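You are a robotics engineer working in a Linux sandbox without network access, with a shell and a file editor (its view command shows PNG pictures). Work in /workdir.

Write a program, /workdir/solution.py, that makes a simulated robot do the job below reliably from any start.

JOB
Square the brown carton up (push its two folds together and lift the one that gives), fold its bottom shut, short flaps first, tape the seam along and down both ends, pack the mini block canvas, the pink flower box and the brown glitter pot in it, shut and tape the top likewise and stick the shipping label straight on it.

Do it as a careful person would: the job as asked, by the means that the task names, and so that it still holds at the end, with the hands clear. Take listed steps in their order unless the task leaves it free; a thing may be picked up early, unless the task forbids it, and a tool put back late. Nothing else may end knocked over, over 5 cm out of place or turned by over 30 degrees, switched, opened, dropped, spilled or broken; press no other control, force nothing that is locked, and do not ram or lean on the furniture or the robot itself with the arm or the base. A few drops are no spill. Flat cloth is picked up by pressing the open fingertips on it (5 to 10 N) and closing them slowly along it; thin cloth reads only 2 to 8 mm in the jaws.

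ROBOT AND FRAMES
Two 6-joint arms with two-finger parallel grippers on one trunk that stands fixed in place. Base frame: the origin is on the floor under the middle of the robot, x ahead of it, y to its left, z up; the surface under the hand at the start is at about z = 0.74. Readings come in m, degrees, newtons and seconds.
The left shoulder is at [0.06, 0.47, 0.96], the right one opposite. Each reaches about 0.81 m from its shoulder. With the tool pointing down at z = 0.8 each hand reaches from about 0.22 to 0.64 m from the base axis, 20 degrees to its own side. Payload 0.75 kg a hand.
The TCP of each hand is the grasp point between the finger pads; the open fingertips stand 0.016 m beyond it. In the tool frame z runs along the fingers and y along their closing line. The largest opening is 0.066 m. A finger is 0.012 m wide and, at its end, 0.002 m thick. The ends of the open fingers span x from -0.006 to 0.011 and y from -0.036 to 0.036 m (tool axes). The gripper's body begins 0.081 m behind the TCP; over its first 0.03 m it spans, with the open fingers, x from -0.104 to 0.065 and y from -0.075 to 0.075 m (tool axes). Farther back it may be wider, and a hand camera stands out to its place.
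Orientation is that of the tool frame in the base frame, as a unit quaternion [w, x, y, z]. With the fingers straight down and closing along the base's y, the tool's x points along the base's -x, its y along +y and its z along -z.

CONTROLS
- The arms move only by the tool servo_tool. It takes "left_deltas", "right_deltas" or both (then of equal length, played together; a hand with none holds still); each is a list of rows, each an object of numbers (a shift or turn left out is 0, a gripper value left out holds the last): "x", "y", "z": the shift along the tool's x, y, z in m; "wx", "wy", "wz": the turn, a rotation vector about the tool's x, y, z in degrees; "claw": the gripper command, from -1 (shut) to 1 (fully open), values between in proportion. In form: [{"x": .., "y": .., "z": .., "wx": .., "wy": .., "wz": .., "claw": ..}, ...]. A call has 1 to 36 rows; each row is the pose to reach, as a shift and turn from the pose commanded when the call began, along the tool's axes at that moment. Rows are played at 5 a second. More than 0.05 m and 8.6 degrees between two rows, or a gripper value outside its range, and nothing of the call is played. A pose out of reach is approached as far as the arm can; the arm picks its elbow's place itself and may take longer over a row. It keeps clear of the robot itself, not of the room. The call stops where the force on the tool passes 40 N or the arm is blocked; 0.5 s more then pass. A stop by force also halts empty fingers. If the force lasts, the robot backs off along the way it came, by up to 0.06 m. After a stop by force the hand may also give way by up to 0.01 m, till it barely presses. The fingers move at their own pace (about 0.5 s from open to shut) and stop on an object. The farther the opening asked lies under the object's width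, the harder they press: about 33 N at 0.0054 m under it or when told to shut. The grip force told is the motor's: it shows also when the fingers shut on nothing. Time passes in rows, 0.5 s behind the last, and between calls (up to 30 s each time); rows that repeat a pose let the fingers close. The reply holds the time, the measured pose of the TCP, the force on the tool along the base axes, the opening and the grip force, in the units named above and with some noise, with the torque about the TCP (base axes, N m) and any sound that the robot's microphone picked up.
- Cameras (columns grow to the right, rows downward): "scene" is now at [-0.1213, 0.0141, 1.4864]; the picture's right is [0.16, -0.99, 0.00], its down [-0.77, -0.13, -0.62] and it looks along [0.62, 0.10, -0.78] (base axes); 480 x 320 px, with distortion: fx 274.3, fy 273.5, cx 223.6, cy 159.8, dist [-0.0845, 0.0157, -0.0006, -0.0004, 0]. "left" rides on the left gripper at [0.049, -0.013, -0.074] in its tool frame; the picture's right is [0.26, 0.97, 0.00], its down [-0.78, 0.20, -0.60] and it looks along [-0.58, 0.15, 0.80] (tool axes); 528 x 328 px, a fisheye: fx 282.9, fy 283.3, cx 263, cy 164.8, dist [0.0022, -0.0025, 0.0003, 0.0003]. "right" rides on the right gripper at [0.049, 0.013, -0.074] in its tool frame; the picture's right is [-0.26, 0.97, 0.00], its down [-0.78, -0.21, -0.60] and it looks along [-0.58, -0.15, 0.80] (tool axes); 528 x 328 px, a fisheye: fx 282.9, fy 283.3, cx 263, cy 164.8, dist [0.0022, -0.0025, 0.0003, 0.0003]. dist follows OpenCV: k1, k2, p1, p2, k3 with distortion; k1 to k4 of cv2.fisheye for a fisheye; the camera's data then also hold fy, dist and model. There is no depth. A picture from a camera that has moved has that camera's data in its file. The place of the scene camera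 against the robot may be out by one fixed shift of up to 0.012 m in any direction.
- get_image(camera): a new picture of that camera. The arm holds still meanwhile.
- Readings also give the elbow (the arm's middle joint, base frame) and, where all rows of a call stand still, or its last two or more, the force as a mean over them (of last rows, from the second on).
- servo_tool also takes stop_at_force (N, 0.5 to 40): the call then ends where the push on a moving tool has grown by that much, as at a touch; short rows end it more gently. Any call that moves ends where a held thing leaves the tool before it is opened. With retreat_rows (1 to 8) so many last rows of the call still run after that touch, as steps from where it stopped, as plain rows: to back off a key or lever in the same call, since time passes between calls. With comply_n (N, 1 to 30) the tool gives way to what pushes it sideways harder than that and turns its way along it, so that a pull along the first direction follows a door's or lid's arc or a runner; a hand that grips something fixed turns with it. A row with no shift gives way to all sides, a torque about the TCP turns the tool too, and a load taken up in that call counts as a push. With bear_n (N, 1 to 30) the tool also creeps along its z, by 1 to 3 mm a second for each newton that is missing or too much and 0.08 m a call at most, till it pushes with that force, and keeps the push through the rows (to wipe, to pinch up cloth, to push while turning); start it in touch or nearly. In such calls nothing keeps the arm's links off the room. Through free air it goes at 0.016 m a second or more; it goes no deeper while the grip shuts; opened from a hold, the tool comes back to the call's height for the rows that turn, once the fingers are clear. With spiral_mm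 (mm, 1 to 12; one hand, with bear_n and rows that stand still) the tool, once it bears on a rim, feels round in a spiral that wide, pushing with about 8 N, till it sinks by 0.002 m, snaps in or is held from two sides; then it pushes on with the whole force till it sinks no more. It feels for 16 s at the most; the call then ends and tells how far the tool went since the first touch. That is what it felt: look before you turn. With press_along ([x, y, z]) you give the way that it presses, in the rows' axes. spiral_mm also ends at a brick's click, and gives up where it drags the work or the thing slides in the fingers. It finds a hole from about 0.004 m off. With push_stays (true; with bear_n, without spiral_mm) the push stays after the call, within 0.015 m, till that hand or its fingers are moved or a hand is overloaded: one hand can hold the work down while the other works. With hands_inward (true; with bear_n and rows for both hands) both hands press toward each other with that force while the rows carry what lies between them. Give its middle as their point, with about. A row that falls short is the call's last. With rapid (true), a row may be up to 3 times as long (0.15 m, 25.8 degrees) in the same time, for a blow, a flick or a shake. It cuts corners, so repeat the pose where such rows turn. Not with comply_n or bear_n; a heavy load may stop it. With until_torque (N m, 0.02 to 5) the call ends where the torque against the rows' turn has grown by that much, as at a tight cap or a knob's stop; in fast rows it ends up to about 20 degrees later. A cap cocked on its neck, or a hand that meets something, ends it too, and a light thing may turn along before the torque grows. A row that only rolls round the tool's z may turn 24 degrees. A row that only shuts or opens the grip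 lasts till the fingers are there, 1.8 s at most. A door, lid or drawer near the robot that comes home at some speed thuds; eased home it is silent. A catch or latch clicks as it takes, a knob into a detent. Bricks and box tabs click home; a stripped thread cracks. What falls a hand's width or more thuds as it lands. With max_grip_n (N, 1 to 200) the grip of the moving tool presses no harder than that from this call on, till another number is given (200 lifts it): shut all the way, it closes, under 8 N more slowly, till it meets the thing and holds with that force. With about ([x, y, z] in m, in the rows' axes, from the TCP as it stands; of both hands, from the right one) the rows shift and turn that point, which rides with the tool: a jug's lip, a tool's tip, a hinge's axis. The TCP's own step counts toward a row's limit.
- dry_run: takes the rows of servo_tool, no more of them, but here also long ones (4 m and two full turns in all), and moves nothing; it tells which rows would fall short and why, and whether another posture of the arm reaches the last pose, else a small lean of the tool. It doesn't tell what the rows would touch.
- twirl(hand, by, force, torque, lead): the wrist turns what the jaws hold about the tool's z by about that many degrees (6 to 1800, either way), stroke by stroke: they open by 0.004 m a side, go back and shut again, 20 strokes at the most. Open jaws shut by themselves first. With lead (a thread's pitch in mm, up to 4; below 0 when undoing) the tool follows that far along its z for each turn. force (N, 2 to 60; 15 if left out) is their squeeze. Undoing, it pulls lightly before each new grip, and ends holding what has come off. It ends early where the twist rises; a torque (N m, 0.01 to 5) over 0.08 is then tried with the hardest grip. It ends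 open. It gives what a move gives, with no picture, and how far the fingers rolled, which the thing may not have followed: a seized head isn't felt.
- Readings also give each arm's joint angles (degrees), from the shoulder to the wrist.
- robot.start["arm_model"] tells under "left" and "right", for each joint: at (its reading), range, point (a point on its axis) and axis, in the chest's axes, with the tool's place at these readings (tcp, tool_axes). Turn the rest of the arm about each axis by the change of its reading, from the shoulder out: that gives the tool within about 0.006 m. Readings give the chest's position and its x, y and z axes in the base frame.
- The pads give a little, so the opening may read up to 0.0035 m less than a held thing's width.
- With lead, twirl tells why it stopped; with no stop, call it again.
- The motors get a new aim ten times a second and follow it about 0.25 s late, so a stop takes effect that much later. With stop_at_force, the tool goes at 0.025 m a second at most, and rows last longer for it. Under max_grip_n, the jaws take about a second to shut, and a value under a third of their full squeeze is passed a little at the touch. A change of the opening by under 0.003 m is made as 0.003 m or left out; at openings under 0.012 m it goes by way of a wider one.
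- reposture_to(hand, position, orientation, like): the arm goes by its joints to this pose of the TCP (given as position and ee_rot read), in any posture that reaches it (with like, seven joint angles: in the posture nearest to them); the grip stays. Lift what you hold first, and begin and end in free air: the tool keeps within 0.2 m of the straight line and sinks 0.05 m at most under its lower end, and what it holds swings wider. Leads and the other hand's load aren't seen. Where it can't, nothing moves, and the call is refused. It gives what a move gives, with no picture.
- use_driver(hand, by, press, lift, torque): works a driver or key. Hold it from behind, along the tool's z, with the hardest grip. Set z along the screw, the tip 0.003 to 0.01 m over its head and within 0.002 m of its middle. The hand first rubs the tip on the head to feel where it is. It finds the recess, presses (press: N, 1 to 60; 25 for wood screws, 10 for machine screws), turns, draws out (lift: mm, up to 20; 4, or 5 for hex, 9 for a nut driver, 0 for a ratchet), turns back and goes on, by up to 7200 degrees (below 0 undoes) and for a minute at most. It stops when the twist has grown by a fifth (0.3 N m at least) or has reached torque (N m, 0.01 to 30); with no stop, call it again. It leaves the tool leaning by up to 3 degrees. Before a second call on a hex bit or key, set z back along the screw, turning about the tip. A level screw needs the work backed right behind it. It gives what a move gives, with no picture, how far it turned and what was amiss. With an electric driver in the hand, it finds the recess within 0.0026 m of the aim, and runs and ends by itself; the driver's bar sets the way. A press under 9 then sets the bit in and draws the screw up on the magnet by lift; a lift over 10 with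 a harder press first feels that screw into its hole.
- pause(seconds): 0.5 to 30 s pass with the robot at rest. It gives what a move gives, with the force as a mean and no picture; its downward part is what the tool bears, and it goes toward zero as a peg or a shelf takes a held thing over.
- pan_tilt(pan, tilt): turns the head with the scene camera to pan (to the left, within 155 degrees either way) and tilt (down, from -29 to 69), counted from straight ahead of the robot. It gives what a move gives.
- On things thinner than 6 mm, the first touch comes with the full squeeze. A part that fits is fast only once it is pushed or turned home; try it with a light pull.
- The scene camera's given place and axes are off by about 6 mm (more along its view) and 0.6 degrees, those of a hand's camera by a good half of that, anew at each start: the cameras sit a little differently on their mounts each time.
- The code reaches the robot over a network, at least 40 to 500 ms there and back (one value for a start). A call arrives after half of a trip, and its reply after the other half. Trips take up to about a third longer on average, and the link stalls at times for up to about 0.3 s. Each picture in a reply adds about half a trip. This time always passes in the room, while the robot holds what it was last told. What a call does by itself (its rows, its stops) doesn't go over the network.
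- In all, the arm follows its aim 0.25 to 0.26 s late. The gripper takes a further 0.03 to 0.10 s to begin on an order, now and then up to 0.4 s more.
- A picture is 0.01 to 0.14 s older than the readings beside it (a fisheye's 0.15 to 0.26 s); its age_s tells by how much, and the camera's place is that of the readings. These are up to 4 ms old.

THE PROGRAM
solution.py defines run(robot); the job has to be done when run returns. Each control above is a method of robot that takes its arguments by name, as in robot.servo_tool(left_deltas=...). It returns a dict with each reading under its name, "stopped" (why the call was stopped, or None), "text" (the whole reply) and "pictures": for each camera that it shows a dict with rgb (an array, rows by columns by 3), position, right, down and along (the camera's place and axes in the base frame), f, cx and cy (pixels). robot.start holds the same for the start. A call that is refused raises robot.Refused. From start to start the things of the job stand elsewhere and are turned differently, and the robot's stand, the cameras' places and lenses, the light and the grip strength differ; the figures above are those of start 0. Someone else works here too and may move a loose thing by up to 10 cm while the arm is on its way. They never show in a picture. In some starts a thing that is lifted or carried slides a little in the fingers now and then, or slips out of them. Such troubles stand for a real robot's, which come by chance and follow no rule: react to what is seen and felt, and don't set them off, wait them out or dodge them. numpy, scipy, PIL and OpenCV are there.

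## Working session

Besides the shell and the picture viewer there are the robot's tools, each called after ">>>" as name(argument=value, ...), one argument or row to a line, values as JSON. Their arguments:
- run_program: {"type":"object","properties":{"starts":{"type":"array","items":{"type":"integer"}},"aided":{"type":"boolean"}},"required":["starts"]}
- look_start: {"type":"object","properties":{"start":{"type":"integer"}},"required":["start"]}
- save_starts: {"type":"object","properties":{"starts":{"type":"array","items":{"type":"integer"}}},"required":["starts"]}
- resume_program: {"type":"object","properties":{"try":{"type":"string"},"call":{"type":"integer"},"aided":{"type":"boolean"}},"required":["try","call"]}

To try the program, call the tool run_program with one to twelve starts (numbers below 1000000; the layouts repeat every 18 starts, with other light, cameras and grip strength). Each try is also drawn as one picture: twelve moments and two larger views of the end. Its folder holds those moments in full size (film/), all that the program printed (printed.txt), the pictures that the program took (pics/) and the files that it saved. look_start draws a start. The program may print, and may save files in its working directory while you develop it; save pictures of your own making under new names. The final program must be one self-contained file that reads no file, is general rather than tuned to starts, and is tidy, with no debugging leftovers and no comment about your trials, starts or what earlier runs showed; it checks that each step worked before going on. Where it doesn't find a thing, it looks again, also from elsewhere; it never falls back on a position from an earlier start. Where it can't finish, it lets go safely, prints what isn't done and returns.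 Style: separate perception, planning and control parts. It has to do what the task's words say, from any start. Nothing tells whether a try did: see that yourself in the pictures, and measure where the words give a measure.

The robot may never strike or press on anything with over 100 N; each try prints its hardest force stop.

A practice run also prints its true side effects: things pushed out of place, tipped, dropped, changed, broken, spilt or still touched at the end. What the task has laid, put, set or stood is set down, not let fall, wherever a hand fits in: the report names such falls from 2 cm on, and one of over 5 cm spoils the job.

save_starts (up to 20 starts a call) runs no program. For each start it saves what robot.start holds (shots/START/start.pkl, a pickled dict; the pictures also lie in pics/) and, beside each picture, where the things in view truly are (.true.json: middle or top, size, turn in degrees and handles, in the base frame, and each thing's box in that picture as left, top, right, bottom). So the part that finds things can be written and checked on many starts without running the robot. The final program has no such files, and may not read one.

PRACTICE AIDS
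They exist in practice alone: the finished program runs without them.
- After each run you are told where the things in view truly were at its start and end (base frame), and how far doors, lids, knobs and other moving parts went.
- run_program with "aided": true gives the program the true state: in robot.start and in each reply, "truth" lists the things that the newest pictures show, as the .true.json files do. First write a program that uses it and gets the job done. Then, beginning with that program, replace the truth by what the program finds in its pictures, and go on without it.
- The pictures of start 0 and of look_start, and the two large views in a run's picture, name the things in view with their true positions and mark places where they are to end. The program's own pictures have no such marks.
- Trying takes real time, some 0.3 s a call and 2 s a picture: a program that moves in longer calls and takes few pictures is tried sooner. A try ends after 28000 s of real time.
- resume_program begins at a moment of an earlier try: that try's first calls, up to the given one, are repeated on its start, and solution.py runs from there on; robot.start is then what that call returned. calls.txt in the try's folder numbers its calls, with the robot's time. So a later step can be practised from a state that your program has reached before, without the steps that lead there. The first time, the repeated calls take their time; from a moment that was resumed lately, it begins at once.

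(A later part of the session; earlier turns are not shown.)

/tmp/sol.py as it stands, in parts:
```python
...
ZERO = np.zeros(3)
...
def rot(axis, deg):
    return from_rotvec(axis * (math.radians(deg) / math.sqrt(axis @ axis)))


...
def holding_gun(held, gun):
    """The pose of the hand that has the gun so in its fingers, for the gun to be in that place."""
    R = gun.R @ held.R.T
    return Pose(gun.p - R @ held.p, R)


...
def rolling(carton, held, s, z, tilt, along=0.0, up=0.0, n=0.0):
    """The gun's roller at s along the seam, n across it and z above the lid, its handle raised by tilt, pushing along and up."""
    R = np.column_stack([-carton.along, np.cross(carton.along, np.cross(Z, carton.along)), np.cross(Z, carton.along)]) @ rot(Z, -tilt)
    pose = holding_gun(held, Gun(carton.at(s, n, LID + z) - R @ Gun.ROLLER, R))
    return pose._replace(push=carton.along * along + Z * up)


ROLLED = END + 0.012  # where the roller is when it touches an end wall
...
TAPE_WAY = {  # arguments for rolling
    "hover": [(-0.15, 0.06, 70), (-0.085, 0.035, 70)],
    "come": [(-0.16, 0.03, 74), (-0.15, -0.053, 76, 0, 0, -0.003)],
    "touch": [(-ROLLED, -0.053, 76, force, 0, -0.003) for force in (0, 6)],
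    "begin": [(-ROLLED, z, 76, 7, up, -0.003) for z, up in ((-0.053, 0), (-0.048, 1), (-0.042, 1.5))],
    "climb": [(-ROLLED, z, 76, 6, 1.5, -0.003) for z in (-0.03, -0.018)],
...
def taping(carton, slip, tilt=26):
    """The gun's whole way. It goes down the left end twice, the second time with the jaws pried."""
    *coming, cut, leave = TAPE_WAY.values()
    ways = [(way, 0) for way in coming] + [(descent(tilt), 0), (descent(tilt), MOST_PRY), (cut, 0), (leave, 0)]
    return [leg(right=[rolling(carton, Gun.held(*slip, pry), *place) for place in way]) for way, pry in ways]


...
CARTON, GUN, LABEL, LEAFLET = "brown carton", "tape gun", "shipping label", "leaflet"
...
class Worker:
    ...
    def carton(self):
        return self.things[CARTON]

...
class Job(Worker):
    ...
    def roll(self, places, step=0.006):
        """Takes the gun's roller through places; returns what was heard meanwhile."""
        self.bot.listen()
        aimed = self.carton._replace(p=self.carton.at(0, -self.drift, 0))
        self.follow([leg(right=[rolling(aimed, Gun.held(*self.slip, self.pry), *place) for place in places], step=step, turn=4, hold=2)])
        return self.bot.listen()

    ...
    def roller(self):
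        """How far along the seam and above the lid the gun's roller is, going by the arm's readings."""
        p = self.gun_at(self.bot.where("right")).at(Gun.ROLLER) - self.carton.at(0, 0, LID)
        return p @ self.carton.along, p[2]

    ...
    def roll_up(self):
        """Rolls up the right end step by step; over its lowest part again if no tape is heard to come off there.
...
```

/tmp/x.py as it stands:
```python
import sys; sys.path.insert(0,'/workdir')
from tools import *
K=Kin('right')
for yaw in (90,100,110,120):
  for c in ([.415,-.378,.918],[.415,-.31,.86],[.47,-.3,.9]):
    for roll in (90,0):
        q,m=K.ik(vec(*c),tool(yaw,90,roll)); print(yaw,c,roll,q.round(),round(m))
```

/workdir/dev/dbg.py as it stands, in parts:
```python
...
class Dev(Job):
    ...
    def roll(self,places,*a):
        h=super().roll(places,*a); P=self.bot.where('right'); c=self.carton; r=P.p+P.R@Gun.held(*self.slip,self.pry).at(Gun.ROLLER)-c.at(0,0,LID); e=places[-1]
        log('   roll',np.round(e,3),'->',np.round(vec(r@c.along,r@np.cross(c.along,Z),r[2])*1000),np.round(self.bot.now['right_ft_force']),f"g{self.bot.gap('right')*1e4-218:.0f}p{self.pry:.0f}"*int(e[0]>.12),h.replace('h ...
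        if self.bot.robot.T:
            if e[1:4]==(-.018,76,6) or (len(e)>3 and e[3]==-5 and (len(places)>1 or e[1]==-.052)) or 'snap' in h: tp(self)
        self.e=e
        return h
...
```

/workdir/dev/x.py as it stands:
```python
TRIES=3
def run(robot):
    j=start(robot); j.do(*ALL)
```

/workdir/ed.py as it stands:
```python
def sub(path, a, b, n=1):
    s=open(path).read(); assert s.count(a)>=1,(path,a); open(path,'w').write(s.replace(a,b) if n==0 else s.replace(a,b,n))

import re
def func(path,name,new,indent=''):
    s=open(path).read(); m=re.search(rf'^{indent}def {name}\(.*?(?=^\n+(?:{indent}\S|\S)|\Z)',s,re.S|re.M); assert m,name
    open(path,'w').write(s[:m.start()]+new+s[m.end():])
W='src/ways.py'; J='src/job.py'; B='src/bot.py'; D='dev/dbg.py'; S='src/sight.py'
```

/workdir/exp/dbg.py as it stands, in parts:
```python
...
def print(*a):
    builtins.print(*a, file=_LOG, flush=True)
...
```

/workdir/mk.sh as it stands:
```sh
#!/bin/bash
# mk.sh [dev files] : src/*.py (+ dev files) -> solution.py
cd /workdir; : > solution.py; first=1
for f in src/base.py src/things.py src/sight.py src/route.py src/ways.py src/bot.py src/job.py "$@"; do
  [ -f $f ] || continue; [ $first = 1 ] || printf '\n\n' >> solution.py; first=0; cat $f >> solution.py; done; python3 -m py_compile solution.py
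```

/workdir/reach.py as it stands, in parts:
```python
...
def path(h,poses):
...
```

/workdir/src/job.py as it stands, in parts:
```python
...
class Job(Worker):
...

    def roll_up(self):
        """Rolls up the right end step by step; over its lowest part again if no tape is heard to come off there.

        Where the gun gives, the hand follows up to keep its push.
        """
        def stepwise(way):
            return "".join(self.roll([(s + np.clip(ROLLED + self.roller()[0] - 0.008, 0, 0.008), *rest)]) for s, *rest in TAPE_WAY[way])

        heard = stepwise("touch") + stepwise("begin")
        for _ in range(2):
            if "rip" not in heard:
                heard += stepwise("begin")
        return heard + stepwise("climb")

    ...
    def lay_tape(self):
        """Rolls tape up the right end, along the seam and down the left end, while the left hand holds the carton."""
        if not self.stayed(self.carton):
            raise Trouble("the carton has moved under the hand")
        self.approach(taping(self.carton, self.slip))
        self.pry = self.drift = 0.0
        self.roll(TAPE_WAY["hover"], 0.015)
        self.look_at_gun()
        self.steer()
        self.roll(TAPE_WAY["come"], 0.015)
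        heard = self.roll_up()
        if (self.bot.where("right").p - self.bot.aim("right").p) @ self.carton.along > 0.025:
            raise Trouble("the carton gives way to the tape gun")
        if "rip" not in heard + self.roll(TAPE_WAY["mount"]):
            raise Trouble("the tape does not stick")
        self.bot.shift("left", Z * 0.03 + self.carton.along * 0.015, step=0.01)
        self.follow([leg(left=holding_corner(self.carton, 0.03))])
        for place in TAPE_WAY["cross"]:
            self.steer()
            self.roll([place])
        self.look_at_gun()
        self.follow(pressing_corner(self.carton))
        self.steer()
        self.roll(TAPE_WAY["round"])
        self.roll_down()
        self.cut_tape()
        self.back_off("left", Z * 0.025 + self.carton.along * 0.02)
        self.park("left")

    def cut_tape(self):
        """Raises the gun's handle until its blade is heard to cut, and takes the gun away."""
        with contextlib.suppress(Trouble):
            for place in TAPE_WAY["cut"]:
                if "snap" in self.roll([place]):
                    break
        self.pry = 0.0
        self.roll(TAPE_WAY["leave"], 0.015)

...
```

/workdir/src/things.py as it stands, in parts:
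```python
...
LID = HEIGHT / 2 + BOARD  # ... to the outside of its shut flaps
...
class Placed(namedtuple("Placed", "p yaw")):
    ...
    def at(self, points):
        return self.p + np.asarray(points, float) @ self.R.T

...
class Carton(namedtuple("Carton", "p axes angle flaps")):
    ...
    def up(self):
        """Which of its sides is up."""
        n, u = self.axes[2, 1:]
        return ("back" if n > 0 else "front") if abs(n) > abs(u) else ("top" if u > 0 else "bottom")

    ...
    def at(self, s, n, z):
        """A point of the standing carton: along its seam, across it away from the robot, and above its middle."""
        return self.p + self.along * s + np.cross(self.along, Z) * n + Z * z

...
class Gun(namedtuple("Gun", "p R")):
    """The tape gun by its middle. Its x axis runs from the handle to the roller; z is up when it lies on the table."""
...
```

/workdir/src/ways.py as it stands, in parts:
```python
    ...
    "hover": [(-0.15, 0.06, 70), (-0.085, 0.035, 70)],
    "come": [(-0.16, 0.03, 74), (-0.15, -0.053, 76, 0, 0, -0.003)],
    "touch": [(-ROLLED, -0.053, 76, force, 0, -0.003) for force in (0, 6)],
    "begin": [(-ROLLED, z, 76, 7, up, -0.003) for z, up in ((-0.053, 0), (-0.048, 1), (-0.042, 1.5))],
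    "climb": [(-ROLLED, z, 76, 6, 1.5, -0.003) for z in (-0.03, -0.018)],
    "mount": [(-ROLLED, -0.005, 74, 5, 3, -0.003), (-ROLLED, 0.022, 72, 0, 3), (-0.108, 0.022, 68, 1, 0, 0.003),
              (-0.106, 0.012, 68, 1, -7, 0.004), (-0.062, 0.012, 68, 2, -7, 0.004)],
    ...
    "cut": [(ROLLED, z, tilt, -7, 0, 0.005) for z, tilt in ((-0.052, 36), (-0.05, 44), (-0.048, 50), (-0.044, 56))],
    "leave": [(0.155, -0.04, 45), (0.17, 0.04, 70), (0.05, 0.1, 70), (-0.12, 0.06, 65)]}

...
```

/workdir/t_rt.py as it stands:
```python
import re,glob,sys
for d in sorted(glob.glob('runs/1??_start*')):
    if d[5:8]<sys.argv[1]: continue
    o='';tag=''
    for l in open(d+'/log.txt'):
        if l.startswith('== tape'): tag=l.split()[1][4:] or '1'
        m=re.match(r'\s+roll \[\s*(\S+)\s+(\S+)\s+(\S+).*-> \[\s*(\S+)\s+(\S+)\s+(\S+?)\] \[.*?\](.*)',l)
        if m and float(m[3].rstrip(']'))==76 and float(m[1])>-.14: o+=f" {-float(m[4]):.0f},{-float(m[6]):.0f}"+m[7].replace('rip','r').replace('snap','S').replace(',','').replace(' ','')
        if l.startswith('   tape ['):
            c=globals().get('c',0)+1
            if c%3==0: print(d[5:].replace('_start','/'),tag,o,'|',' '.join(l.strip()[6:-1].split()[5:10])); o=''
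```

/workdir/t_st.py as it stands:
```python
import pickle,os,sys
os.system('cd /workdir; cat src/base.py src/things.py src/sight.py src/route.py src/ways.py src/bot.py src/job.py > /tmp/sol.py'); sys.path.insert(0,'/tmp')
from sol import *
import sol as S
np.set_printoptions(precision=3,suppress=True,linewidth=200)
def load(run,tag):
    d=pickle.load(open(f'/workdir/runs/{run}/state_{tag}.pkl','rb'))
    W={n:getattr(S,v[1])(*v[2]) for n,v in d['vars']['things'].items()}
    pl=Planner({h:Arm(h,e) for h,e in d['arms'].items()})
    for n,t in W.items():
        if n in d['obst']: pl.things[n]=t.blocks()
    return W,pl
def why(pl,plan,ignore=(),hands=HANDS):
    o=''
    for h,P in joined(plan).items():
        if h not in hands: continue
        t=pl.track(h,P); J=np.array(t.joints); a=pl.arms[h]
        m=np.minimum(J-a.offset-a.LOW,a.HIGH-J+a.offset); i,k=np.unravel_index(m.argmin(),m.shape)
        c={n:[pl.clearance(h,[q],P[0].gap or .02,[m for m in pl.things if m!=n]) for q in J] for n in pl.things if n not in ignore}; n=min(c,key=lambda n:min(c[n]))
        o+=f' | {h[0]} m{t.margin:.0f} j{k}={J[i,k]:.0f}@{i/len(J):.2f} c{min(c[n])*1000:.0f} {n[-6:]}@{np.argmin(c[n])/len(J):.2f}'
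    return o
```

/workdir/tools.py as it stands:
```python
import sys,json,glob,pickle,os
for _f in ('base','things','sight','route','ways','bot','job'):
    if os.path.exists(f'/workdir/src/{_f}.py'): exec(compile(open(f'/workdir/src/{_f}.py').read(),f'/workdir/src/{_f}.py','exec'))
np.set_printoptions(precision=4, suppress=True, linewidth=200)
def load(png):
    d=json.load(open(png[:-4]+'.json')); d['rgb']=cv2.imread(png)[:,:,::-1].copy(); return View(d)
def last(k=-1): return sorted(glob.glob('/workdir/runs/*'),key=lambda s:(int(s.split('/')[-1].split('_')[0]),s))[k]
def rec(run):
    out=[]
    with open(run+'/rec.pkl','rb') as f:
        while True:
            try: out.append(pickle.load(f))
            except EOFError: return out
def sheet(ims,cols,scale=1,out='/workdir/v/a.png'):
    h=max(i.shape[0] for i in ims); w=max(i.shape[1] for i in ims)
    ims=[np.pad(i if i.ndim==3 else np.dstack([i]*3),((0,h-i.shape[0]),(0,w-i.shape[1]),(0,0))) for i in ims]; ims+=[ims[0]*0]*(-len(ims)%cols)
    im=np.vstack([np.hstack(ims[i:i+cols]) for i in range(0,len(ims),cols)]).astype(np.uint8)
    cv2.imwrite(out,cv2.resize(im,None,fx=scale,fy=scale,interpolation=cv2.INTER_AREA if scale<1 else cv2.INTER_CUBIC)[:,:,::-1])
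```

View /workdir/v/a.png

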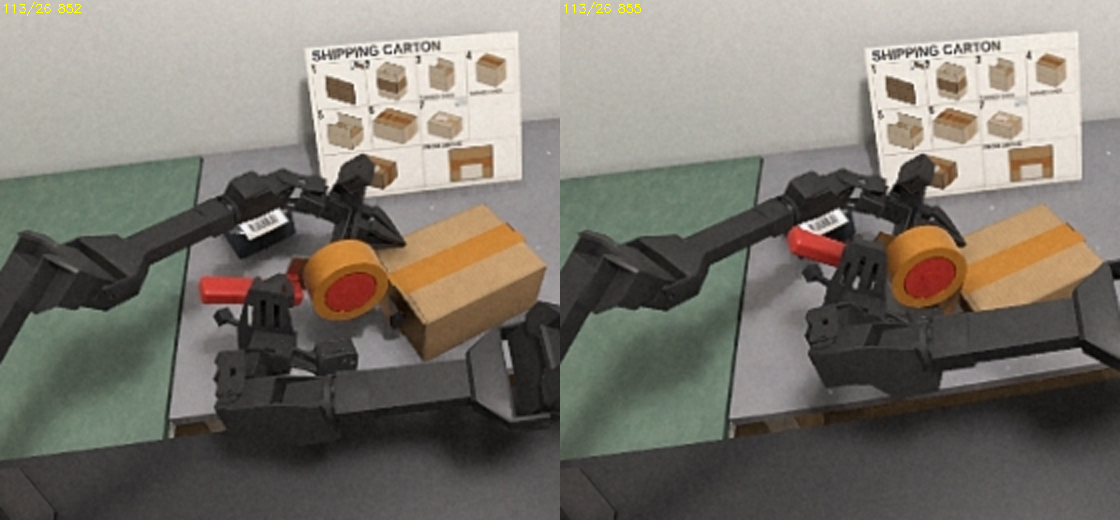

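```bash
cd /workdir && python3 - <<'E'
from ed import *
func(W,'rolling','''def rolling(carton, held, s, z, tilt, along=0.0, up=0.0, n=0.0, twist=0.0):
    """The gun's roller at s along the seam, n across it and z above the lid, its handle raised by tilt, pushing along and up.

    A twist about the vertical keeps the gun's side plate off the carton's edge.
    """
    level = np.column_stack([-carton.along, Z, np.cross(Z, carton.along)])
    R = rot(Z, twist) @ level @ rot(Z, -tilt)
    pose = holding_gun(held, Gun(carton.at(s, n, LID + z) - R @ Gun.ROLLER, R))
    return pose._replace(push=carton.along * along + Z * up)
''')
sub(W,'''    "come": [(-0.16, 0.03, 74), (-0.15, -0.053, 76, 0, 0, -0.003)],
    "touch": [(-ROLLED, -0.053, 76, force, 0, -0.003) for force in (0, 6)],
    "begin": [(-ROLLED, z, 76, 7, up, -0.003) for z, up in ((-0.053, 0), (-0.048, 1), (-0.042, 1.5))],
    "climb": [(-ROLLED, z, 76, 6, 1.5, -0.003) for z in (-0.03, -0.018)],
    "mount": [(-ROLLED, -0.005, 74, 5, 3, -0.003),''','''    "come": [(-0.16, 0.03, 74, 0, 0, 0, -3), (-0.15, -0.053, 77, 0, 0, -0.003, -6)],
    "touch": [(-ROLLED, -0.053, 77, force, 0, -0.003, -6) for force in (0, 6)],
    "insist": [(-ROLLED, -0.053, 78, 7, 0, -0.003, twist) for twist in (-7, -10)],
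    "climb": [(-ROLLED, z, 77, 6, 1.5, -0.003, twist) for z, twist in ((-0.05, -6), (-0.042, -6), (-0.03, -4), (-0.018, -2))],
    "mount": [(-ROLLED, -0.005, 74, 5, 3, -0.003),''')
sub(W,'''"leave": [(0.155, -0.04, 45), (0.17, 0.04, 70),''','''"leave": [(0.155, -0.04, 45, 0, 0, -0.006), (0.17, 0.04, 70, 0, 0, -0.006),''')
func(J,'roll_up','''    def roll_up(self):
        """Presses the roller on the right end until tape is heard to come off, and rolls up step by step.

        Where the gun gives, the hand follows up to keep its push.
        """
        heard = ""
        for way in ("touch", "insist", "climb"):
            for s, *rest in TAPE_WAY[way]:
                if way != "insist" or "rip" not in heard:
                    heard += self.roll([(s + np.clip(ROLLED + self.roller()[0] - 0.008, 0, 0.008), *rest)])
        return heard
''','    ')
sub(J,'''        self.pry = 0.0
        self.roll(TAPE_WAY["leave"]''','''        self.pry = self.drift = 0.0
        self.roll(TAPE_WAY["leave"]''')
sub(D,'e[1:4]==(-.018,76,6)','e[1:4]==(-.018,77,6)')
E
sed -i "s/float(m\[3\].rstrip(']'))==76/float(m[3].rstrip(']'))>=76/" t_rt.py
grep -n "def along" -A3 src/things.py; cat > /tmp/a.py <<'E'
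import sys; sys.path.insert(0,'/workdir')
from t_st import *
import glob
for d in sorted(glob.glob('runs/11[23]_start*')):
    o=d[5:]
    for tag in ('tape','tape2'):
        try: W,pl=load(d[5:],tag)
        except Exception: continue
        o+=why(pl,taping(W[CARTON],ZERO),(CARTON,GUN))[:22]
    print(o)
E
python3 /tmp/a.py
```

```text
61:    def along(self):
62-        return self.axes[:, 0]
63-
64-    @property
112_start19 | r m15 j4=-91@0.58 c | r m13 j5=-157@0.59 
112_start23 | r m13 j4=-92@0.48 c | r m10 j1=60@0.54 c2
112_start26 | r m10 j4=-94@0.47 c | r m14 j1=57@0.54 c2
112_start27 | r m13 j3=161@0.08 c | r m10 j1=60@0.54 c2
112_start30 | r m12 j4=-94@0.47 c | r m14 j1=56@0.54 c2
112_start35 | r m11 j4=-93@0.47 c
113_start18 | r m12 j4=-91@0.48 c | r m14 j5=-157@0.00 
113_start19 | r m3 j4=-96@0.47 c1 | r m13 j5=-157@0.59 
113_start20 | r m11 j4=-95@0.47 c | r m14 j1=56@0.54 c2
113_start21 | r m14 j3=163@0.08 c | r m14 j1=56@0.54 c2
113_start26 | r m10 j4=-93@0.47 c | r m6 j1=65@0.54 c33
113_start35 | r m11 j4=-93@0.47 c | r m10 j1=60@0.54 c2
```

```bash
cd /workdir && ./mk.sh dev/dbg.py dev/x.py
```

```text
(no output)
```

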